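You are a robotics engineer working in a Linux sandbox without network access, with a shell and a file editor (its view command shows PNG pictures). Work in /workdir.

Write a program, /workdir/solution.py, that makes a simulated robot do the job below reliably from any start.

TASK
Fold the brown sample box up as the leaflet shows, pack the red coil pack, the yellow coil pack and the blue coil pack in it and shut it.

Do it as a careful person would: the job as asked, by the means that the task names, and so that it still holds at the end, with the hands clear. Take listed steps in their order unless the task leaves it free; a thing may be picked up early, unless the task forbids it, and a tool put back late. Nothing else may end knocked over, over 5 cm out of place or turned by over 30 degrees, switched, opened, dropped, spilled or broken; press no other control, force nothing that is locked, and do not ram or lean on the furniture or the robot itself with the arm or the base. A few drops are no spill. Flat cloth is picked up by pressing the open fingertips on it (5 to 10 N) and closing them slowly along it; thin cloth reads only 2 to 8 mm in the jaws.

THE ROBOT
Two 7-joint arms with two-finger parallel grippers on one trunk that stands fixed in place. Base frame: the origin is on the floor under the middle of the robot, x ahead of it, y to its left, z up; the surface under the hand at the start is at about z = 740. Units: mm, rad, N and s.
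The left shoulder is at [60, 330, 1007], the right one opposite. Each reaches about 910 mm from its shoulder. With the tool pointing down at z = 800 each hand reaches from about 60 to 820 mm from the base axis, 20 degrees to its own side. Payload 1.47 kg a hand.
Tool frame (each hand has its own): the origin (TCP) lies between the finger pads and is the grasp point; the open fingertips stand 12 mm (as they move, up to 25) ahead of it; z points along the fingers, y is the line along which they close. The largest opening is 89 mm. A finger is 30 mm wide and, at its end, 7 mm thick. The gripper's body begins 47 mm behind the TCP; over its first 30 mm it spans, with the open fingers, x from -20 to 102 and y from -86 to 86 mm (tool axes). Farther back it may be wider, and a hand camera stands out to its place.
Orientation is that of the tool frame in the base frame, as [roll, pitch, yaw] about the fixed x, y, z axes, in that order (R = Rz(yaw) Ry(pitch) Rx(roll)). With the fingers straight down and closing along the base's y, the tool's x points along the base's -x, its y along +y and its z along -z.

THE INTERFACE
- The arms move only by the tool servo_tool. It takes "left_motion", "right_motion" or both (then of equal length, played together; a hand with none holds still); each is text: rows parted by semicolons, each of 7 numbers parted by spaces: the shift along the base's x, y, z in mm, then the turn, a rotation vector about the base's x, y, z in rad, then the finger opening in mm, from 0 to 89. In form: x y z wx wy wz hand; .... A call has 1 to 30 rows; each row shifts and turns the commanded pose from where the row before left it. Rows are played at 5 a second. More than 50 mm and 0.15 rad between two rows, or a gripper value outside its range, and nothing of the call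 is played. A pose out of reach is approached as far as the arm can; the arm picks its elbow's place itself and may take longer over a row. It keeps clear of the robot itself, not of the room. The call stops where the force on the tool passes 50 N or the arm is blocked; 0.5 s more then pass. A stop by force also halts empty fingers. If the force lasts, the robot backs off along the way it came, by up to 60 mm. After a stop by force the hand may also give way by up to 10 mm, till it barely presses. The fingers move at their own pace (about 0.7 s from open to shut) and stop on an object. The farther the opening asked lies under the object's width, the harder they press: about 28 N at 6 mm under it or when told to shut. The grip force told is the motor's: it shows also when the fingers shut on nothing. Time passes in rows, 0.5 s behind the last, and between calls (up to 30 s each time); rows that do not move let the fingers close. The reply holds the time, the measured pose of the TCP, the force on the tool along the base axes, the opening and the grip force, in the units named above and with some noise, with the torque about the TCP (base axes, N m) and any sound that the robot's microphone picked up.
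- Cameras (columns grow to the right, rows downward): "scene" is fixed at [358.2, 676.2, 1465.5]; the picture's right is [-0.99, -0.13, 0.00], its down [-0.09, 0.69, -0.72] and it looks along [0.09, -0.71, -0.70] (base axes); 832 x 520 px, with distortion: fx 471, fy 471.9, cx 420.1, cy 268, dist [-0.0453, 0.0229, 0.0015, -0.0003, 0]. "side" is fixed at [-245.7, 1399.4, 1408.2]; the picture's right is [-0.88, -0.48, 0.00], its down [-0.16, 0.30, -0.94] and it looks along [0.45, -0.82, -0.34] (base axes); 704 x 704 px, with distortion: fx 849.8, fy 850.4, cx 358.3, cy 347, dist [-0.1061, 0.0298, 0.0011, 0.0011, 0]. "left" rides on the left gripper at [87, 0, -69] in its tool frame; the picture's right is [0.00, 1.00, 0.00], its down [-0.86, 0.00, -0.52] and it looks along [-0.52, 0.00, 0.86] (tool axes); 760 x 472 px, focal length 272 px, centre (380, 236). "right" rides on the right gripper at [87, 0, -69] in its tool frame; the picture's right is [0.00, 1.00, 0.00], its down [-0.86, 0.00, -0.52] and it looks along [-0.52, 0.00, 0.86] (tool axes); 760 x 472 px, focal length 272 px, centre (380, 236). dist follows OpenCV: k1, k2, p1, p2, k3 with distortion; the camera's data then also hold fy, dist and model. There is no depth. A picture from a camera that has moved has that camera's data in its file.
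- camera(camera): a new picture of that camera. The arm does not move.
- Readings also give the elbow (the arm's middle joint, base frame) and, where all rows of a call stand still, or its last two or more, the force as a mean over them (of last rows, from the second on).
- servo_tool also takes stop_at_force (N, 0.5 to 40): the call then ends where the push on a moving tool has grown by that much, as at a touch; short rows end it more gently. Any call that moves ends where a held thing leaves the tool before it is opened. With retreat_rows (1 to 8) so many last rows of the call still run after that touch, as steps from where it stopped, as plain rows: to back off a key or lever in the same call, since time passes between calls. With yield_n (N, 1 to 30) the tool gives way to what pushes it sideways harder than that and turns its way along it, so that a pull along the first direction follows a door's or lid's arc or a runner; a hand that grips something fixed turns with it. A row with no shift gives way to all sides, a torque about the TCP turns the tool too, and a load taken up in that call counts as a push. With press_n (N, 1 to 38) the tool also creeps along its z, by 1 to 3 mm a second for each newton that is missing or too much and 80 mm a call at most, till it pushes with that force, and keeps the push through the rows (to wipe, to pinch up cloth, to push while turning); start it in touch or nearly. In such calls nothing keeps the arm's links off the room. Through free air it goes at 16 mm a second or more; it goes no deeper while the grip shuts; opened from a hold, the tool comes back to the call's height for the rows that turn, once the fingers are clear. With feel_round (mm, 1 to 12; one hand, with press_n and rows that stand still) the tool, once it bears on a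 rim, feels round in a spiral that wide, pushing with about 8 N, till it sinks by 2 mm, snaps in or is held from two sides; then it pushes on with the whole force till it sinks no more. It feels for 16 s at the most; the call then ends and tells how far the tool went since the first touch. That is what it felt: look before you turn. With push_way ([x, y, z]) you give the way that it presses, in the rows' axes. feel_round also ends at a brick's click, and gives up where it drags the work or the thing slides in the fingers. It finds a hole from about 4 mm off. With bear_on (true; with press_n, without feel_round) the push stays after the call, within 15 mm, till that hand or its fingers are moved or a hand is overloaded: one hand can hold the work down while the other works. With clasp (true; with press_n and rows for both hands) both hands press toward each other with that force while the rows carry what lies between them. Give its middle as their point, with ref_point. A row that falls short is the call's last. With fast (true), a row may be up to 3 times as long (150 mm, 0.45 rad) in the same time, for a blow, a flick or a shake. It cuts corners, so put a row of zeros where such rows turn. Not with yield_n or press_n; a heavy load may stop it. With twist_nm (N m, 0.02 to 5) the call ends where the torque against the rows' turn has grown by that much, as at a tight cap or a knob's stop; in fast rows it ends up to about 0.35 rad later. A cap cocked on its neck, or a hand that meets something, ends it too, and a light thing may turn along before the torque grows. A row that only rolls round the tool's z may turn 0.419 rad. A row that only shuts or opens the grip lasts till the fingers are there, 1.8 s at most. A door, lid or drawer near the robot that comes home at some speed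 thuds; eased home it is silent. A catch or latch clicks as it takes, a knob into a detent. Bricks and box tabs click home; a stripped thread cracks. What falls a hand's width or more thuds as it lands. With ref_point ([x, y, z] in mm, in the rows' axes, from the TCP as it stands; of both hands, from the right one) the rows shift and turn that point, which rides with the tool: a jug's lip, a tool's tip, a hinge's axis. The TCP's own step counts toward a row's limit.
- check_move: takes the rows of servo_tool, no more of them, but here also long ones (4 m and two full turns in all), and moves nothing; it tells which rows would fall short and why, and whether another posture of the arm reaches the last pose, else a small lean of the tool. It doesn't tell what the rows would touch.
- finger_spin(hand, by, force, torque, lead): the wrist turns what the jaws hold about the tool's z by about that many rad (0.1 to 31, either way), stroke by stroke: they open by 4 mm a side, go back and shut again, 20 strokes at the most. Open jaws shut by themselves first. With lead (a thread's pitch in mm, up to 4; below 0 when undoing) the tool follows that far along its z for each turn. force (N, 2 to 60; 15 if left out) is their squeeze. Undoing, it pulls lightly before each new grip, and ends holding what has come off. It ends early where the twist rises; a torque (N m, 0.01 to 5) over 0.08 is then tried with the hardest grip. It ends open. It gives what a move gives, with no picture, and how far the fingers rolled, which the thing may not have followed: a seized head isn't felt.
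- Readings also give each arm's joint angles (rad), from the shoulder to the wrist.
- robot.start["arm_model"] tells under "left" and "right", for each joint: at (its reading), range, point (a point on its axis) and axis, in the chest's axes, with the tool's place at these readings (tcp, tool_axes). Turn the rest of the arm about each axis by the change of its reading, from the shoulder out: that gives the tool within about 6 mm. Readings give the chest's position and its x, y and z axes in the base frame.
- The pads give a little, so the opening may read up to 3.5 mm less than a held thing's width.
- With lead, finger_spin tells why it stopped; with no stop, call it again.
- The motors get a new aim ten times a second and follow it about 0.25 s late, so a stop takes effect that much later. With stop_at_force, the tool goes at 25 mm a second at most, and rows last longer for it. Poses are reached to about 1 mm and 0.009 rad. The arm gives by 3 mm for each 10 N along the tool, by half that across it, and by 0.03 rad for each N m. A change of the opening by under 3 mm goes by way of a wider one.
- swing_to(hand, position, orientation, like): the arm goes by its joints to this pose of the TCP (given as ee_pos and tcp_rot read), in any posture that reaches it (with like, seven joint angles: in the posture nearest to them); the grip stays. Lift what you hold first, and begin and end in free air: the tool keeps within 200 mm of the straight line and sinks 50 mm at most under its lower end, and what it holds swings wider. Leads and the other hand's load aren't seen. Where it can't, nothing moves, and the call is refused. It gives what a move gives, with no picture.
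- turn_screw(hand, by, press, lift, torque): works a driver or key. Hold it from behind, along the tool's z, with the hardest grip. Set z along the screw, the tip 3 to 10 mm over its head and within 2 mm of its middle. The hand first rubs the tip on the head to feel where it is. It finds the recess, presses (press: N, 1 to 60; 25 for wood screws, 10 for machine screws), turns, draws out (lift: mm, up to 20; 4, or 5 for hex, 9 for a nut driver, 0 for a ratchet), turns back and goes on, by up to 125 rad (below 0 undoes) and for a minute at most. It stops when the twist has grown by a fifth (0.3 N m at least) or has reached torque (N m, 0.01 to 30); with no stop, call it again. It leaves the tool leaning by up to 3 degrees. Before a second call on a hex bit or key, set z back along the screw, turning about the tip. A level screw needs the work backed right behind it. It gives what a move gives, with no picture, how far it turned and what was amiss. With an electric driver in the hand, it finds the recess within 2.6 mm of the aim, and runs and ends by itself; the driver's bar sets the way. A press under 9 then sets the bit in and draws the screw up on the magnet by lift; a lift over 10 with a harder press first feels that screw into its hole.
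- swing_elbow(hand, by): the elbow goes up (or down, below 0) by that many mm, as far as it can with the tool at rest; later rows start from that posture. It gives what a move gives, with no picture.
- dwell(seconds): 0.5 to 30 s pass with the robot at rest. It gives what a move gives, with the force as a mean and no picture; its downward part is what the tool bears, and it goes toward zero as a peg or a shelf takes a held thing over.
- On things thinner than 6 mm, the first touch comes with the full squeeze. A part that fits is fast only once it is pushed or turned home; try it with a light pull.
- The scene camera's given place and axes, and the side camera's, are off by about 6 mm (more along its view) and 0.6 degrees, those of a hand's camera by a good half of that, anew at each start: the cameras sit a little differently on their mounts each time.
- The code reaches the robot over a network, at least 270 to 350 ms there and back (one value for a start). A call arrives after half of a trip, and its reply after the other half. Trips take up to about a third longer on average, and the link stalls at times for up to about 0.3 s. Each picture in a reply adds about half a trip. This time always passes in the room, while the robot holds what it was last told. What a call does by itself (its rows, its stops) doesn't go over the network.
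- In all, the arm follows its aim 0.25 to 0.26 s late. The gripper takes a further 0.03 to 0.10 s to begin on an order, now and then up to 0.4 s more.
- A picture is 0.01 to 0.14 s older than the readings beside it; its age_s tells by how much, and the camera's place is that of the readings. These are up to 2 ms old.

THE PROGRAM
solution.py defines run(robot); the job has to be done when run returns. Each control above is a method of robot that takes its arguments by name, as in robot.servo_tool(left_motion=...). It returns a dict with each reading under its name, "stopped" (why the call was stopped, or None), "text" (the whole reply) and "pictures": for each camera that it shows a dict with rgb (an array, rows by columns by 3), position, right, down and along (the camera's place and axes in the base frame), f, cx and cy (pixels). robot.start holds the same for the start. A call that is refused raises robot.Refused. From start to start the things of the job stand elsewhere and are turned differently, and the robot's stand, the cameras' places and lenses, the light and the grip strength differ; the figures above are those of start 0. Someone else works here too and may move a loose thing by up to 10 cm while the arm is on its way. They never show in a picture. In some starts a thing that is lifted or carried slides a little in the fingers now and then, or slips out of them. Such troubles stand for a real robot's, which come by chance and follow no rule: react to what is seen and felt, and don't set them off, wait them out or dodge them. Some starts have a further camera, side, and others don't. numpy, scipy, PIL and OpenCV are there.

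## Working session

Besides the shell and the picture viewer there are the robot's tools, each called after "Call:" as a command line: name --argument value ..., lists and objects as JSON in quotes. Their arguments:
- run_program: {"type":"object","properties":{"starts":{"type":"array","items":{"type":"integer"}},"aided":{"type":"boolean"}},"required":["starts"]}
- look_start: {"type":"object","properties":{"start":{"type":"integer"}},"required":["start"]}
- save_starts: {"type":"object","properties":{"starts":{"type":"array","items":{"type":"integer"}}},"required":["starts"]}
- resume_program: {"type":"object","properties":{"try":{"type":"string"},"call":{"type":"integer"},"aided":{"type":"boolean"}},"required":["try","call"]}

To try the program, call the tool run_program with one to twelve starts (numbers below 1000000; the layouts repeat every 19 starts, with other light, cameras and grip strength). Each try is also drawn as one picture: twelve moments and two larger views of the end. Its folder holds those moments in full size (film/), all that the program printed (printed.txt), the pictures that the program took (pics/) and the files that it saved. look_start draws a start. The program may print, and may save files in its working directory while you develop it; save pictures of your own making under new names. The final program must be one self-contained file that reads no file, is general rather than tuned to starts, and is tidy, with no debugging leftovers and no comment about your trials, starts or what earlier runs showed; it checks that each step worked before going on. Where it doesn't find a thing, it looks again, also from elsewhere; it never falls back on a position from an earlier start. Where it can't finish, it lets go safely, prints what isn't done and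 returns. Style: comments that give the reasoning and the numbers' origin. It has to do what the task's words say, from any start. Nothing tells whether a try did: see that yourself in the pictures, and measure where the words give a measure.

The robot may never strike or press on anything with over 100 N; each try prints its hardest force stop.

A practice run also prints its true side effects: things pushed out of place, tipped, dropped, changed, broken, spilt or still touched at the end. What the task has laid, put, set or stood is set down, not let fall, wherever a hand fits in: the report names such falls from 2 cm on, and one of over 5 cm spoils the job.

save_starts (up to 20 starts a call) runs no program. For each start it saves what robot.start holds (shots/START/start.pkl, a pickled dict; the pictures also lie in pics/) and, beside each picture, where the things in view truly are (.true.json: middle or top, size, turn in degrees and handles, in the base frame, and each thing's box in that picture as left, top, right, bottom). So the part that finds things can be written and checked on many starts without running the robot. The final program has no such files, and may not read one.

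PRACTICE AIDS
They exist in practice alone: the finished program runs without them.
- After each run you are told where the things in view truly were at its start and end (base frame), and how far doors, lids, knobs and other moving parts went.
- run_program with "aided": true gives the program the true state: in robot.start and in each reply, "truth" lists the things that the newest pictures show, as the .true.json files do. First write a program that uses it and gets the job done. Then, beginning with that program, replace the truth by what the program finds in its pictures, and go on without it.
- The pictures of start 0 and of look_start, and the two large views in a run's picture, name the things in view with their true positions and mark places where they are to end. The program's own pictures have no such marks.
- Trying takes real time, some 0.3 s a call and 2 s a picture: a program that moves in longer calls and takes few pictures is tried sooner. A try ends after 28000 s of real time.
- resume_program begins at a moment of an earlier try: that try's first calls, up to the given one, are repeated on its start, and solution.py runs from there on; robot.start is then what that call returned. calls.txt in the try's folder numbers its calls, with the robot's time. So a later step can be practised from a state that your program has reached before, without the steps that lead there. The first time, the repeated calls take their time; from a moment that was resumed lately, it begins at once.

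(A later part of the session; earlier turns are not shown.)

View /workdir/pics/m.png

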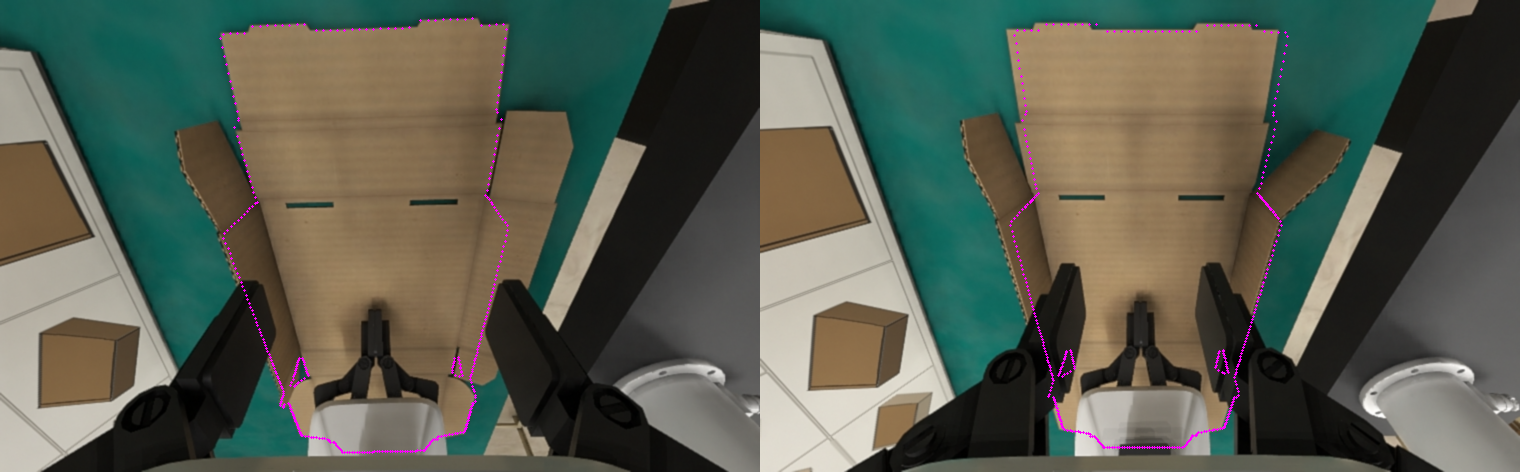

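```bash
cd /workdir; ls; ls src dev runs | head -100; wc -l src/*; cat mk.sh
```

```text
__pycache__
dev
last.sh
lay.py
mk.sh
pics
rect.py
runs
shots
show.sh
solution.py
src
start0
dev:
drag.py
e0.py
e1.py
e2.py
e3.py
e4.py
e5.py
e6.py
e7.py
front.py
harness.py
late.py
lib.py
ov.py
roll.py
t1.py
t2.py
t3.py
t4.py
tv.py
viz.py

runs:
002_start0
003_start0
004_start0
005_start0
006_start0
007_start0
008_start0
009_start0
010_start0
011_start0
012_start0
013_start0
014_start0
015_start0
016_start0
017_start0
018_start0
019_start0
019_start10
020_start0
020_start10
021_start0
021_start10
022_start0
022_start17
023_start17
024_start0
024_start17
025_start0
025_start10
025_start17

src:
10_box.py
20_vision.py
30_arms.py
40_plan.py
50_job.py
  111 src/10_box.py
  304 src/20_vision.py
  130 src/30_arms.py
   74 src/40_plan.py
  727 src/50_job.py
 1346 total
#!/bin/bash
# ./mk.sh [harness files]: src/*.py + extras -> solution.py
cd /workdir; cat src/*.py "$@" > solution.py; python3 -m py_compile solution.py; wc -l solution.py
```

```bash
cd /workdir; cat src/10_box.py src/20_vision.py
```

```text
"""Fold the sample box as its leaflet shows, pack the three coil packs in it and shut it.

The leaflet's steps: 2 sides up, 3 front ears in, 4 front wall up, 5 inner wall rolled over
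until its tabs are in their slots, 6 back ears in, 7 back wall up, 8 wings and flap of the lid
folded, 9 lid shut with wings and flap inside.

The box is followed with a model of its hinged panels, whose outline is fitted to the edges
between brown card and green table in the pictures. Units are mm, degrees, N and s.
"""
import cv2
import numpy as np
from scipy.optimize import least_squares
from scipy.spatial.transform import Rotation

X, Y, Z = np.eye(3)
HANDS = ('left', 'right')
TABLE = 740.0


class Failed(Exception):
    """A step could not be done; the text says why."""


def turn(axis, degrees):
    """Rotation matrix about a unit axis."""
    return cv2.Rodrigues(np.radians(degrees) * np.asarray(axis, float))[0]


def cos(degrees):
    return np.cos(np.radians(degrees))


def sin(degrees):
    return np.sin(np.radians(degrees))


# ---------------------------------------------------------------------------------------------
# The box. Its frame has the origin on the table under the middle of the floor, u toward the
# right side and v toward the lid. All sizes are measured on the flat blank.

CARD = 3.0                                    # thickness; the creases turn about its middle
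SIDE_U, WING_U, EAR_V = 86.5, 82.2, 88.1
FRONT_V, TOP_V, INNER_V, INNER_END, TAB_END = -91.6, -139.6, -146.5, -192.1, -195.1
BACK_V, LID_V, FLAP_V, FLAP_END = 91.7, 139.1, 312.1, 350.0
SIDE_END, WING_END, FRONT_EAR_END, BACK_EAR_END = 134.0, 121.4, -148.0, 142.3
SIGN = {'left': -1, 'right': 1}


def panel_table():
    """name: (parent, point on the crease, direction away from the crease, convex outline)."""
    def across(half):
        return half + [(-u, v) for u, v in half[::-1]]

    # Floor and back wall both turn about the back crease, so that either may lie on the table.
    panels = {
        'floor': (None, (0, BACK_V), -Y, across([(SIDE_U, FRONT_V), (SIDE_U, BACK_V)])),
        'front wall': ('floor', (0, FRONT_V), -Y, across([(87, FRONT_V), (87, TOP_V)])),
        'wall top': ('front wall', (0, TOP_V), -Y, across([(87, TOP_V), (87, INNER_V)])),
        'inner wall': ('wall top', (0, INNER_V), -Y, across([(83, INNER_V), (80.5, INNER_END)])),
        'back wall': (None, (0, BACK_V), Y, across([(86, BACK_V), (86, LID_V)])),
        'lid': ('back wall', (0, LID_V), Y, across([(WING_U, LID_V), (WING_U, FLAP_V)])),
        'flap': ('lid', (0, FLAP_V), Y, across([(76, FLAP_V), (65, FLAP_END)])),
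    }
    for side, s in SIGN.items():
        outlines = {
            'side': [(SIDE_U, -EAR_V), (SIDE_END, -EAR_V), (SIDE_END, EAR_V), (SIDE_U, EAR_V)],
            'front ear': [(89, -EAR_V), (132, -EAR_V), (132, -127.5), (122, FRONT_EAR_END),
                          (89, FRONT_EAR_END)],
            'back ear': [(89, EAR_V), (132, EAR_V), (132, 122), (122, BACK_EAR_END),
                         (89, BACK_EAR_END)],
            'wing': [(WING_U, 145), (90, 146.5), (100, 153), (110, 166), (WING_END, 187),
                     (WING_END, 288.5), (WING_U, 302.8)],
            'tab': [(30, INNER_END), (63, INNER_END), (63, TAB_END), (30, TAB_END)],
        }
        creases = {
            'side': ('floor', (s * SIDE_U, 0), s * X),
            'front ear': (side + ' side', (0, -EAR_V), -Y),
            'back ear': (side + ' side', (0, EAR_V), Y),
            'wing': ('lid', (s * WING_U, 0), s * X),
            'tab': ('inner wall', (0, INNER_END), -Y),
        }
        for part, outline in outlines.items():
            panels[side + ' ' + part] = (*creases[part], [(s * u, v) for u, v in outline])
    return panels


PANELS = panel_table()
CORNERS = [np.array([(u, v, z) for z in (0, CARD) for u, v in panel[3]], float)
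           for panel in PANELS.values()]
PLACE = ('x', 'y', 'yaw')


def panel_frames(state):
    """For each panel, the rotation and shift from the flat blank's coordinates to the base's.

    A state holds the box's place, the angle of each crease and the errors of each camera."""
    frames = {None: (turn(Z, state['yaw']), np.array([state['x'], state['y'], TABLE]))}
    for name, (parent, (u, v), out, _) in PANELS.items():
        R, t = frames[parent]
        crease = np.array([u, v, CARD / 2])
        fold = turn((out[1], -out[0], 0), state[name])
        frames[name] = (R @ fold, t + R @ (crease - fold @ crease))
    return frames


def box_corners(state):
    """The corners of all panels in the base frame, one array a panel."""
    frames = panel_frames(state)
    return [corners @ frames[name][0].T + frames[name][1] for name, corners in zip(PANELS, CORNERS)]


# ---------------------------------------------------------------------------------------------
# Seeing. Shapes are compared as shadows: what they hide of the table, seen from the camera.

CELL = 3.0                                    # mm a cell, in maps of the table
MAP_X, MAP_Y = np.arange(0, 1050, CELL), np.arange(-750, 900, CELL)
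MAP_POINTS = np.stack(np.broadcast_arrays(MAP_X[None], MAP_Y[:, None], TABLE), -1)
# A camera's errors: turn (degrees), shift (mm) and how far edges seem to swell (pixels). Their
# spreads are those that the robot's description gives.
CAMERA_SPREAD = {'scene': np.array([0.6] * 3 + [6.0] * 3 + [0.2]),
                 **{hand: np.array([0.35] * 3 + [3.5] * 3 + [0.2]) for hand in HANDS}}


def is_table(rgb):
    r, g, b = np.moveaxis(rgb, -1, 0)
    return (g - r > 0.25 * (g + r) + 4) & (b < 1.4 * g)


def is_card(rgb):
    r, g, b = np.moveaxis(rgb, -1, 0)
    return (r > 0.95 * g) & (r < 2 * g) & (r - b > 0.12 * (r + b) + 3)


def cells(points):
    """Column and row in a map of the table."""
    return (points[..., :2] - (MAP_X[0], MAP_Y[0])) / CELL


def read_map(values, points):
    column, row = np.moveaxis(np.round(cells(points)).astype(int), -1, 0)
    return values[np.clip(row, 0, len(MAP_Y) - 1), np.clip(column, 0, len(MAP_X) - 1)]


def painted(shapes):
    """A map that is 1 within any of these convex sets of points."""
    mask = np.zeros(MAP_POINTS.shape[:2], np.uint8)
    for points in shapes:
        hull = cv2.convexHull(np.round(cells(points) * 16).astype(np.int32))
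        cv2.fillConvexPoly(mask, hull, 1, shift=4)
    return mask


class View:
    """One picture and the camera that took it."""

    def __init__(self, camera, picture):
        self.camera = camera
        self.rgb = cv2.GaussianBlur(np.asarray(picture['rgb'], np.float32), (0, 0), 0.6)
        self.position = np.array(picture['position'], float)
        self.axes = np.array([picture[key] for key in ('right', 'down', 'along')], float)
        self.focal = np.array([picture['f'], picture.get('fy', picture['f'])])
        self.centre = np.array([picture['cx'], picture['cy']])
        self.dist = np.array(picture.get('dist', np.zeros(5)), float)

    def mounted(self, state):
        """The camera's true place and axes."""
        error = state[self.camera]
        return (self.position + error[3:6] @ self.axes,
                cv2.Rodrigues(np.radians(error[:3]))[0] @ self.axes)

    def pixels(self, state, points):
        position, axes = self.mounted(state)
        p = (points - position) @ axes.T
        depth = np.maximum(p[..., 2], 1.0)
        x, y = np.clip(p[..., 0] / depth, -3, 3), np.clip(p[..., 1] / depth, -3, 3)
        k1, k2, p1, p2, k3 = self.dist
        r2 = x * x + y * y
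        radial = 1 + r2 * (k1 + r2 * (k2 + r2 * k3))
        bent = np.stack([x * radial + 2 * p1 * x * y + p2 * (r2 + 2 * x * x),
                         y * radial + 2 * p2 * x * y + p1 * (r2 + 2 * y * y)], -1)
        return np.where(p[..., 2:] > 1, bent * self.focal + self.centre, -1e4)

    def colours(self, pixels):
        """Colours at a 2-D array of pixels; black, which is no class, outside the picture."""
        return cv2.remap(self.rgb, pixels.astype(np.float32), None, cv2.INTER_LINEAR)

    def shadow(self, state, points):
        position, _ = self.mounted(state)
        height = position[2] - TABLE
        drop = np.maximum(position[2] - points[..., 2:], 0.1 * height)
        flat = position + (points - position) * height / drop
        flat[..., 2] = TABLE
        return flat

    def on_table(self, state, pixels):
        """The points of the table that lie behind these pixels."""
        position, axes = self.mounted(state)
        rays = cv2.undistortPoints(((pixels - self.centre) / self.focal)[:, None], np.eye(3), self.dist)
        rays = np.c_[rays[:, 0], np.ones(len(pixels))] @ axes
        return position + rays * (position[2] - TABLE) / np.maximum(-rays[:, 2:], 0.05)

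    def table_map(self, state):
        """The picture as if painted on the table."""
        return self.colours(self.pixels(state, MAP_POINTS))


def silhouette(state, view):
    """Points along the box's outline against the table: their panels, their places on the flat
    blank, and their pixels with the outward direction there."""
    rims, parts = [], []
    for k, corners in enumerate(box_corners(state)):
        flat = view.shadow(state, corners)
        first = cv2.convexHull(flat[:, :2].astype(np.float32), returnPoints=False)[:, 0]
        second = np.roll(first, -1)
        along = flat[second] - flat[first]
        along /= np.linalg.norm(along, axis=1, keepdims=True) + 1e-9
        outward = np.cross(along, Z)
        rims.append((outward, (outward * flat[first]).sum(1)))
        for i, j, a, n in zip(first, second, along, outward):
            count = int(np.linalg.norm(corners[j] - corners[i]) / 4)
            if count:
                share = (np.arange(count)[:, None] + 0.5) / count
                parts.append((np.full(count, k),
                              CORNERS[k][i] + share * (CORNERS[k][j] - CORNERS[k][i]),
                              corners[i] + share * (corners[j] - corners[i]),
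                              np.tile(a, (count, 1)), np.tile(n, (count, 1))))
    panel, local, points, along, outward = map(np.concatenate, zip(*parts))
    flat = view.shadow(state, points)
    # Only edges with 4 mm of table beside them count, which leaves out creases and slits.
    probes = flat + outward * np.array([0.2, 2.0, 4.0])[:, None, None]
    free = ~np.any([(probes @ normals.T < offsets).all(-1) for normals, offsets in rims], (0, 1))
    pixel = view.pixels(state, flat)
    tangent = view.pixels(state, flat + along) - pixel
    normal = tangent[:, ::-1] * (1, -1) / (np.linalg.norm(tangent, axis=1, keepdims=True) + 1e-9)
    normal *= np.sign(((view.pixels(state, flat + outward) - pixel) * normal).sum(1))[:, None]
    free &= ((pixel > 4) & (pixel < np.array(view.rgb.shape[1::-1]) - 5)).all(1)
    return panel[free], local[free], pixel[free], normal[free]


def edge_marks(state, view, reach):
    """The silhouette's points for which card meets table within `reach` pixels, and where."""
    panel, local, pixel, normal = silhouette(state, view)
    if not len(panel):
        return panel, local, pixel, normal
    steps = np.arange(-reach - 3, reach + 3.1, 0.5)
    rgb = view.colours(pixel[:, None] + steps[:, None] * normal[:, None])
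    green = rgb[..., 1] - rgb[..., 0]
    slope = green[:, 2:] - green[:, :-2]
    middle = slope[:, 5:-5]
    peak = (middle >= slope[:, 4:-6]) & (middle >= slope[:, 6:-4])
    strength = middle * (peak & is_card(rgb[:, :-12]) & is_table(rgb[:, 12:]))
    strength = strength / (1 + np.abs(steps[6:-6]) / reach)
    rows, best = np.arange(len(panel)), strength.argmax(1)
    a, b, c = (slope[rows, best + 5 + d] for d in (-1, 0, 1))
    offset = steps[best + 6] + 0.25 * (c - a) / np.maximum(2 * b - a - c, 1e-3)
    found = strength[rows, best] > 3
    return panel[found], local[found], (pixel + offset[:, None] * normal)[found], normal[found]


def misses(state, views, marks):
    """How many pixels the model's outline lies outside each marked edge."""
    frames = panel_frames(state)
    R, t = (np.array([frames[name][i] for name in PANELS]) for i in (0, 1))
    result = []
    for view, (panel, local, pixel, normal) in zip(views, marks):
        points = np.einsum('nij,nj->ni', R[panel], local) + t[panel]
        result.append(((view.pixels(state, points) - pixel) * normal).sum(1) + state[view.camera][6])
    return np.concatenate(result)


def fit(state, views, spreads, reaches=(10, 5, 2.5)):
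    """Fit the entries named in `spreads`, each tied to its old value by that much."""
    old = np.hstack([state[key] for key in spreads])
    scale = np.hstack(list(spreads.values()))
    ends = np.cumsum([np.size(spread) for spread in spreads.values()])

    def changed(p):
        parts = np.split(old + p * scale, ends[:-1])
        return {**state, **{key: v if len(v) > 1 else v[0] for key, v in zip(spreads, parts)}}

    p = np.zeros(len(old))
    for reach in reaches:
        marks = [edge_marks(changed(p), view, reach) for view in views]
        for _ in range(3):
            miss = misses(changed(p), views, marks)
            slopes = np.array([misses(changed(p + d), views, marks) - miss
                               for d in np.eye(len(p)) * 0.01]) / 0.01
            # Cauchy weights, so that an edge of something else counts for little.
            weighted = slopes / (1 + (miss / (0.25 * reach)) ** 2)
            p -= np.linalg.solve(weighted @ slopes.T + np.eye(len(p)), weighted @ miss + p)
    return changed(p)


def agreement(state, views, panels=PANELS):
    """Counts of outline points of these panels that the pictures confirm and contradict."""
    chosen = [k for k, name in enumerate(PANELS) if name in panels]
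    confirmed = contradicted = 0
    for view in views:
        panel, _, pixel, normal = silhouette(state, view)
        own = np.isin(panel, chosen)
        if own.any():
            rgb = view.colours(pixel[own, None] + np.array([[-2.5], [2.5]]) * normal[own, None])
            card, table = is_card(rgb), is_table(rgb)
            confirmed += (card[:, 0] & table[:, 1]).sum()
            contradicted += (table[:, 0] | card[:, 1]).sum()
    return int(confirmed), int(contradicted)


def evidence(state, view):
    """A map that speaks for the box where it is positive and against it where negative.

    Table that shows rules the box out, while other things than the box may be brown."""
    rgb = view.table_map(state)
    return (0.5 * is_card(rgb) - is_table(rgb)).astype(np.float32)


def shade(state, view):
    return painted([view.shadow(state, corners) for corners in box_corners(state)])


def scan(state, views, name, angles):
    """The angle of one crease that suits the pictures best; the old one unless another is better."""
    maps = [evidence(state, view) for view in views]
    angles = [state[name], *angles]
    scores = [sum((shade({**state, name: a}, view) * m).sum() for view, m in zip(views, maps))
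              - 0.1 * abs(a - state[name]) for a in angles]
    return {**state, name: angles[int(np.argmax(scores))]}


def search(state, views, yaws, radius):
    """The place within `radius` where the box as it is folded suits the pictures best."""
    maps = [evidence(state, view) for view in views]
    shifts = np.arange(-int(radius / CELL), int(radius / CELL) + 1)
    best, found = -np.inf, state
    for yaw in yaws:
        score = 0
        for view, m in zip(views, maps):
            # Card must lie just inside the outline and table just outside it.
            inside = shade({**state, 'yaw': yaw}, view)
            band = np.ones((9, 9), np.uint8)
            pattern = 2.0 * inside - cv2.dilate(inside, band) - cv2.erode(inside, band)
            left, top, width, height = cv2.boundingRect(cv2.dilate(inside, band))
            around = np.pad(m, shifts[-1])[top:top + height + 2 * shifts[-1],
                                           left:left + width + 2 * shifts[-1]]
            pattern = pattern[top:top + height, left:left + width].astype(np.float32)
            score = score + cv2.matchTemplate(around, pattern, cv2.TM_CCORR)
        row, column = np.unravel_index(score.argmax(), score.shape)
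        if score[row, column] > best:
            best = score[row, column]
            found = {**state, 'yaw': yaw, 'x': state['x'] + shifts[column] * CELL,
                     'y': state['y'] + shifts[row] * CELL}
    return found


def first_guess():
    """A flat blank in the middle of the work space, and cameras as they are given."""
    return {'x': 450.0, 'y': 100.0, 'yaw': 0.0, **dict.fromkeys(PANELS, 0.0),
            **{camera: np.zeros(7) for camera in CAMERA_SPREAD}}


def room_map(free):
    """The distance to the nearest place that is not free; below zero within such places."""
    free = free.astype(np.uint8)
    return CELL * (cv2.distanceTransform(free, cv2.DIST_L2, 3)
                   - cv2.distanceTransform(1 - free, cv2.DIST_L2, 3))


PACK_LENGTH, PACK_WIDTH, PACK_HEIGHT = 110.0, 34.0, 22.0
BOARD = 6.0                                   # thickness of the board that the packs lie on
PACK_COLOURS = {
    'red': lambda r, g, b: (r > 1.9 * g + 8) & (g < 1.5 * b + 8),
    'yellow': lambda r, g, b: (b < 0.5 * g - 5) & (g > 0.7 * r) & (g < 1.1 * r),
    'blue': lambda r, g, b: (b > 1.45 * g + 4) & (b > 1.7 * r),
}


def find_pack(state, view, colour, table):
    """The pack of this colour, or None. Its colour runs all round its white label, so the
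    coloured pixels' convex hull is its shadow; a block is fitted to that."""
    mask = PACK_COLOURS[colour](*np.moveaxis(view.rgb, -1, 0)).astype(np.uint8)
    mask = cv2.morphologyEx(mask, cv2.MORPH_OPEN, np.ones((2, 2), np.uint8))
    if len(rows) < 30:
        return None
    points = view.on_table(state, np.c_[columns, rows] - 0.5)
    label = cv2.connectedComponents(mask)[1][rows, columns] * read_map(table, points)
    sizes = np.bincount(label, minlength=2)
    sizes[0] = 0
    if sizes.max() < 30:
        return None
    near = np.linalg.norm(points - points[label == sizes.argmax()].mean(0), axis=1) < PACK_LENGTH
    points = points[near & (sizes[label] > 0.01 * sizes.max())]
    angles = np.arange(0, 360, 10)
    ways = np.array([cos(angles), sin(angles), 0 * angles])
    extent = (points @ ways).max(0)

    def misfit(p, width, height):
        block = np.array([(a * PACK_LENGTH / 2, b * width / 2, TABLE + BOARD / 2 + c * height)
                          for a in (-1, 1) for b in (-1, 1) for c in (0, 1)])
        block = block @ turn(Z, p[2]).T + (p[0], p[1], 0)
        return (view.shadow(state, block) @ ways).max(0) - extent

    across = angles[np.argmin(extent + np.roll(extent, len(angles) // 2))]
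    start = [*points.mean(0)[:2], across + 90]
    flat, on_edge = (least_squares(misfit, start, loss='soft_l1', args=size)
                     for size in ((PACK_WIDTH, PACK_HEIGHT), (PACK_HEIGHT, PACK_WIDTH)))
    result, width = (on_edge, PACK_HEIGHT) if on_edge.cost < 0.5 * flat.cost else (flat, PACK_WIDTH)
    # What shows round the pack tells whether it lies on the table, in the box or on the board.
    rim = points[(points @ ways).argmax(0)] + 4 * ways.T
    around = view.colours(view.pixels(state, rim)[None])
    base = 0.0 if is_table(around).mean() > 0.7 else CARD if is_card(around).mean() > 0.5 else BOARD
    return {'middle': np.r_[result.x[:2], TABLE], 'yaw': result.x[2], 'base': base, 'width': width,
            'misfit': np.sqrt(np.mean(result.fun ** 2))}
```

```bash
cd /workdir; cat src/30_arms.py src/40_plan.py dev/harness.py
```

```text
# ---------------------------------------------------------------------------------------------
# Moving. A pose is (x, y, z of the TCP, yaw, lean toward x, lean toward y, opening): the yaw is
# the side that the hand's camera is on, and the lean is the wrist's away from the vertical.

OPEN = 89.0
SHOULDER = {'left': np.array([60.0, 330.0]), 'right': np.array([60.0, -330.0])}


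def tips_ahead(opening):
    """The fingers swing on 55 mm links: their tips are 12 mm ahead of the TCP open, 25 mm shut."""
    return np.sqrt(55.0 ** 2 - (opening / 2 - 9.0) ** 2) - 30.0


def tool_axes(attitude):
    yaw, lean_x, lean_y = attitude
    return turn((-lean_y, lean_x, 0), 1) @ turn(Z, yaw) @ np.diag([1.0, -1.0, -1.0])


def bearing(hand, point):
    """The direction from a shoulder to a point; the wrist turns 178 degrees either way from it."""
    x, y = point[:2] - SHOULDER[hand]
    return np.degrees(np.arctan2(y, x))


class Arms:
    """Moves both hands through poses, and keeps their newest readings and the clicks heard."""

    def __init__(self, robot):
        self.robot, self.reading, self.clicks, self.aim = robot, robot.start, 0, {}
        for hand in HANDS:
            wrist = -SIGN[hand] * np.degrees(self.reading[hand + '_joint angles'][6])
            yaw = bearing(hand, self.tcp(hand)) + wrist
            self.aim[hand] = np.array([0, 0, 0, yaw, 0, 0, OPEN])
            self.sync(hand)

    def tcp(self, hand):
        return np.array(self.reading[hand + '_ee_pos'], float)

    def axes(self, hand):
        return Rotation.from_euler('xyz', self.reading[hand + '_tcp_rot']).as_matrix()

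    def force(self, hand):
        return np.array(self.reading[hand + '_contact_force'], float)

    def opening(self, hand):
        return float(self.reading[hand + '_opening'])

    def sync(self, hand):
        """Take the measured pose as the one that the next rows start from."""
        axes, old = self.axes(hand), self.aim[hand]
        lean = -axes[:2, 2] * np.degrees(1 / np.sinc(np.arccos(np.clip(-axes[2, 2], -1, 1)) / np.pi))
        x = turn((lean[1], -lean[0], 0), 1) @ axes[:, 0]
        yaw = old[3] + (np.degrees(np.arctan2(x[1], x[0])) - old[3] + 180) % 360 - 180
        self.aim[hand] = np.r_[self.tcp(hand), yaw, lean, old[6]]

    def note(self, reply):
        self.reading = reply
        heard = [line for line in reply['text'].splitlines() if line.startswith('heard')]
        self.clicks += ''.join(heard).count('click')

    def wait(self, seconds):
        self.note(self.robot.dwell(seconds=seconds))

    def move(self, step=40.0, settle=0, carry=False, **named):
        """Move through the poses given as left= and right=, by at most `step` mm a row, and then
        stand for `settle` rows. Other arguments go to servo_tool. Tells whether it was stopped."""
        ways = {hand: np.atleast_2d(named.pop(hand)) for hand in HANDS if hand in named}
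        track = {hand: [self.aim[hand]] for hand in ways}
        for i in range(max(map(len, ways.values()))):
            goals = {hand: way[min(i, len(way) - 1)] for hand, way in ways.items()}
            changes = [goals[hand] - track[hand][-1] for hand in ways]
            count = int(max(max(np.linalg.norm(d[:3]) / step, (abs(d[3]) + np.hypot(*d[4:6])) / 7.5)
                            for d in changes) + 0.999) or 1
            for hand, change in zip(ways, changes):
                track[hand] += [goals[hand] - np.r_[change[:6], 0] * (1 - j / count)
                                for j in range(1, count + 1)]
        track = {hand: poses + poses[-1:] * settle for hand, poses in track.items()}
        done, total = 0, len(next(iter(track.values()))) - 1
        while done < total:
            chunk = {hand: poses[done:done + 31] for hand, poses in track.items()}
            self.note(self.robot.servo_tool(
                **{hand + '_motion': self.rows(poses) for hand, poses in chunk.items()}, **named))
            text, stopped = self.reading['text'], self.reading['stopped']
            for hand in ways:
                self.aim[hand] = chunk[hand][-1]
                if stopped or 'press_n' in named or 'out of reach' in text:
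                    self.sync(hand)
            if stopped and 'held thing left' in text and not carry and not named:
                # Card that springs away from between the fingers is no loss: go on.
                row = done + int(text.split('stopped in row ')[1].split()[0])
                return self.move(step=45, **{h: track[h][min(row, total):] for h in ways})
            if stopped and 'passed its limit' in text:
                raise Failed('the hand ran against something')
            if stopped:
                return True
            done += 30
        return False

    @staticmethod
    def rows(poses):
        rows = []
        for a, b in zip(poses, poses[1:]):
            twist = Rotation.from_matrix(tool_axes(b[3:6]) @ tool_axes(a[3:6]).T).as_rotvec()
            rows.append(' '.join('%.5f' % value for value in np.r_[b[:3] - a[:3], twist, b[6]]))
        return ';'.join(rows)

    def place(self, step=40.0, **ways):
        """Move through free air, then take out what is left of the servo's error."""
        self.move(step=step, settle=2, **ways)
        goals = {hand: np.atleast_2d(way)[-1] for hand, way in ways.items()}
        for _ in range(2):
            for hand in goals:
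                self.sync(hand)
            if self.off(goals) < 0.5:
                return
            self.move(step=10, settle=2, **goals)
        if self.off(goals) > 4:
            raise Failed('the hand cannot reach its place')

    def off(self, goals):
        return max(np.linalg.norm(self.tcp(hand) - goal[:3]) for hand, goal in goals.items())

    def shifted(self, hand, by=(0, 0, 0), opening=None):
        aim = self.aim[hand]
        return np.r_[aim[:3] + by, aim[3:6], aim[6] if opening is None else opening]

    def grip(self, hand, opening):
        self.move(settle=3, **{hand: self.shifted(hand, opening=opening)})


# ---------------------------------------------------------------------------------------------
# Planning where the blank is folded and how it gets there.

# What the blank and the fingers round its edges cover. The side toward the leaflet has room for
# the knuckles too, which stand 60 mm farther out than a pad.
WORK_OUTLINE = [(-90, -222), (110, -222), (195, -150), (195, 150), (175, 310), (110, 378),
                (-90, 378), (-150, 310), (-150, -150)]
WORK_AREA = np.array([(u, v, 0) for u in range(-150, 196, 15) for v in range(-222, 379, 15)
                      if cv2.pointPolygonTest(np.int32(WORK_OUTLINE), (u, v), False) >= 0])
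# Straight stretches of the blank's two ends, where a finger can bear on it: (u, v).
CLASP_SPOTS = {'left': [(0, FLAP_END), (-45, FLAP_END), (45, FLAP_END)],
               'right': [(0, INNER_END), (-46, TAB_END), (46, TAB_END),
                         (-105, FRONT_EAR_END), (105, FRONT_EAR_END)]}


def placed(points, place):
    """Points of the box's frame in the base frame, with the box at (x, y, yaw)."""
    return np.asarray(points, float) @ turn(Z, place[2]).T + (place[0], place[1], TABLE)


def patch(u, v, half_width, start, end):
    """A grid of points beyond the blank's end at (u, v)."""
    return [(u + a, v + np.sign(v) * b, 0) for a in np.linspace(-half_width, half_width, 5)
            for b in np.linspace(start, end, 6)]


def reach_to_spare(place):
    """The right hand's farthest job is the right side; pointing down it reaches 700 mm."""
    return 695 - np.linalg.norm(placed((94, -35, 0), place)[:2] - SHOULDER['right'])


def is_workable(place, room):
    return (read_map(room, placed(WORK_AREA, place)).min() >= 0 and reach_to_spare(place) >= -5
            and 320 <= place[0] <= 490 and place[1] >= 0 and abs(place[2]) <= 9)


def work_place(room):
    """The place with room all round that is nearest to where both hands work at ease."""
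    def cost(place):
        tight = max(0, 15 - read_map(room, placed(WORK_AREA, place)).min())
        return (20 * tight + 20 * max(0, -reach_to_spare(place)) + 5 * abs(place[2])
                + np.hypot(place[0] - 400, place[1] - 130))

    return np.array(min(((x, y, yaw) for x in range(330, 481, 6) for y in range(40, 281, 8)
                         for yaw in (0, -3, 3, -6, 6)), key=cost), float)


def clasp_spot(hand, place, room):
    """The spot with the most room for the finger, and then for the hand above it."""
    def merit(spot):
        finger, hand_above = (read_map(room, placed(patch(*spot, *size), place)).min()
                              for size in ((8, 6, 38), (40, 6, 100)))
        return 10 * min(finger, 15) + np.clip(hand_above, -20, 20) - 0.05 * abs(spot[0])

    return max(CLASP_SPOTS[hand], key=merit)


def drag_path(start, goal, spots, room, room_for_card):
    """Places from start to goal, bowed out as far as it takes to keep off other things."""
    share = np.linspace(0, 1, 13)[1:, None]
    card = np.concatenate([np.linspace(c, np.roll(c, 1, 0), 4).reshape(-1, 3) for c in CORNERS])
    fingers = sum((patch(*spot, 8, 0, 32) for spot in spots), [])

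    def path(bow):
        return start + share * (goal - start) + np.sin(np.pi * share) * (*bow, 0)

    def cost(bow):
        gaps = [read_map(space, placed(points, place)).min() for place in path(bow)
                for space, points in ((room_for_card, card), (room, fingers))]
        return (np.maximum(0, 20 - np.array(gaps)) ** 2).sum() + np.hypot(*bow)

    return path(min(((x, y) for x in range(-60, 61, 20) for y in range(-60, 61, 20)), key=cost))




# ================= development harness (not part of the final program)
import sys, time, traceback, pickle
_log = open('log.txt', 'w')
_T = {}
def _w(*a):
    print(*a, file=_log, flush=True)
def _short(k): return ''.join(w[0] for w in k.split()) if ' ' in k else k
class _Spy:
    def __init__(s, robot):
        s.r = robot; s.start = robot.start; s.Refused = robot.Refused; s.n = 0; s.t = 0; s.job = None; s.see(robot.start)
    def see(s, r):
        s.t = r.get('t', s.t)
        for t in r.get('truth', []) or []:
            _T[t['name'].replace('brown sample box', 'box').replace('box ', '')] = dict(t, n=s.n)
    def ang(s):
        return ' '.join('%s=%.0f' % (_short(k), t['now']) for k, t in sorted(_T.items()) if 'now' in t and t['n'] == s.n and abs(t['now']) > 0.6)
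    def __getattr__(s, name):
        def call(**kw):
            r = getattr(s.r, name)(**kw); s.n += 1; s.see(r)
            if name != 'camera':
                f = sys._getframe(1); st = []
                while f and len(st) < 2:
                    if f.f_code.co_name not in ('move', 'wait', 'place', 'grip', 'carry'): st.append('%s:%d' % (f.f_code.co_name, f.f_lineno))
                    f = f.f_back
                j = s.job; old = j.arms.reading; j.arms.reading = r; out = ''
                for h in HANDS:
                    if h + '_motion' in kw or (name == 'dwell' and j.tip(h)[2] < 200):
                        out += '%s(%.1f,%.1f,%.1f) F(%.1f,%.1f,%.1f) o%.0f ' % (h[0], *j.tip(h), *(turn(Z, -j.box['yaw']) @ j.arms.force(h)), j.arms.opening(h))
                j.arms.reading = old
                extra = [l for l in r['text'].split('\n') if not l.startswith(('left_', 'right_', 'chest', 't:', 'left joints', 'right joints', 'stops so far'))]
                _w('  %d t%.0f %s %s| %s %s' % (s.n, s.t, st[0], out, s.ang(), ('! ' + ' | '.join(extra)[:110]) if extra else ''))
            return r
        return call
def _place_error(job, spy):
    M = {'back wall': (0, 91.7), 'front wall': (0, -91.6), 'left side': (-86.5, 0), 'right side': (86.5, 0), 'lid': (0, 139.1), 'flap': (0, 312.1)}
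    F = panel_frames(job.box); e = []
    for k, m in M.items():
        k2 = 'lid flap' if k == 'flap' else k
        if k2 in _T and _T[k2]['n'] == spy.n:
            e.append(turn(Z, -job.box['yaw']) @ (F[k][0] @ (*m, 1.5) + F[k][1] - _T[k2]['pivot']))
    return 'err u%.1f v%.1f yaw%.1f' % (*np.mean(e, 0)[:2], job.box['yaw'] - _T['box']['yaw']) if e else ''
_run = run
def run(robot):
    spy = _Spy(robot)
    init, look, survey = Job.__init__, Job.look, Job.survey
    def _init(j, r): spy.job = j; init(j, r)
    def _look(j, cameras, creases=()):
        try: views = look(j, cameras, creases)
        except Failed: _w('LOOK FAILED', spy.n, spy.ang()); pickle.dump(j.box, open('box_%03d.pkl' % spy.n, 'wb')); raise
        _w('LOOK %d t%.0f %s (%.1f %.1f %.1f) %s %s %s | %s' % (spy.n, spy.t, ''.join(v.camera[0] for v in views), *j.place, agreement(j.box, views), _place_error(j, spy), ' '.join('%s=%.1f' % (_short(k), j.box[k]) for k in creases), spy.ang()))
        pickle.dump(j.box, open('box_%03d.pkl' % spy.n, 'wb'))
        return views
    def _survey(j):
        survey(j); _w('SURVEY', np.round(j.place, 1), _place_error(j, spy), *[np.round(j.box[c], 2) for c in CAMERA_SPREAD], 'workable', is_workable(j.place, j.room), work_place(j.room))
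        pickle.dump(j.box, open('box_%03d.pkl' % spy.n, 'wb')); cv2.imwrite('room.png', np.clip(128 + 4 * j.room, 0, 255).astype(np.uint8))
    Job.__init__, Job.look, Job.survey = _init, _look, _survey
    global find_pack
    fp = find_pack
    def find_pack(state, view, colour, table):
        p = fp(state, view, colour, table); t = _T.get(colour + ' coil pack')
        _w('PACK', spy.n, view.camera, colour, p and '(%.0f %.0f %.0f) local %s base %.0f w%.0f m%.1f' % (*p['middle'][:2], p['yaw'], np.round(spy.job.local(p['middle'])[:2]), p['base'], p['width'], p['misfit']), t and (t['centre'], t.get('yaw'), t.get('tilt')))
        return p
    fi = Failed.__init__
    def _fi(s, *a): _w('FAILED', *a); fi(s, *a)
    Failed.__init__ = _fi
    try: _run(spy)
    except Exception: traceback.print_exc(file=_log); _log.flush(); raise
    print('t=%.0f' % spy.t, spy.ang()); _w('END t=%.0f' % spy.t, spy.ang())
```

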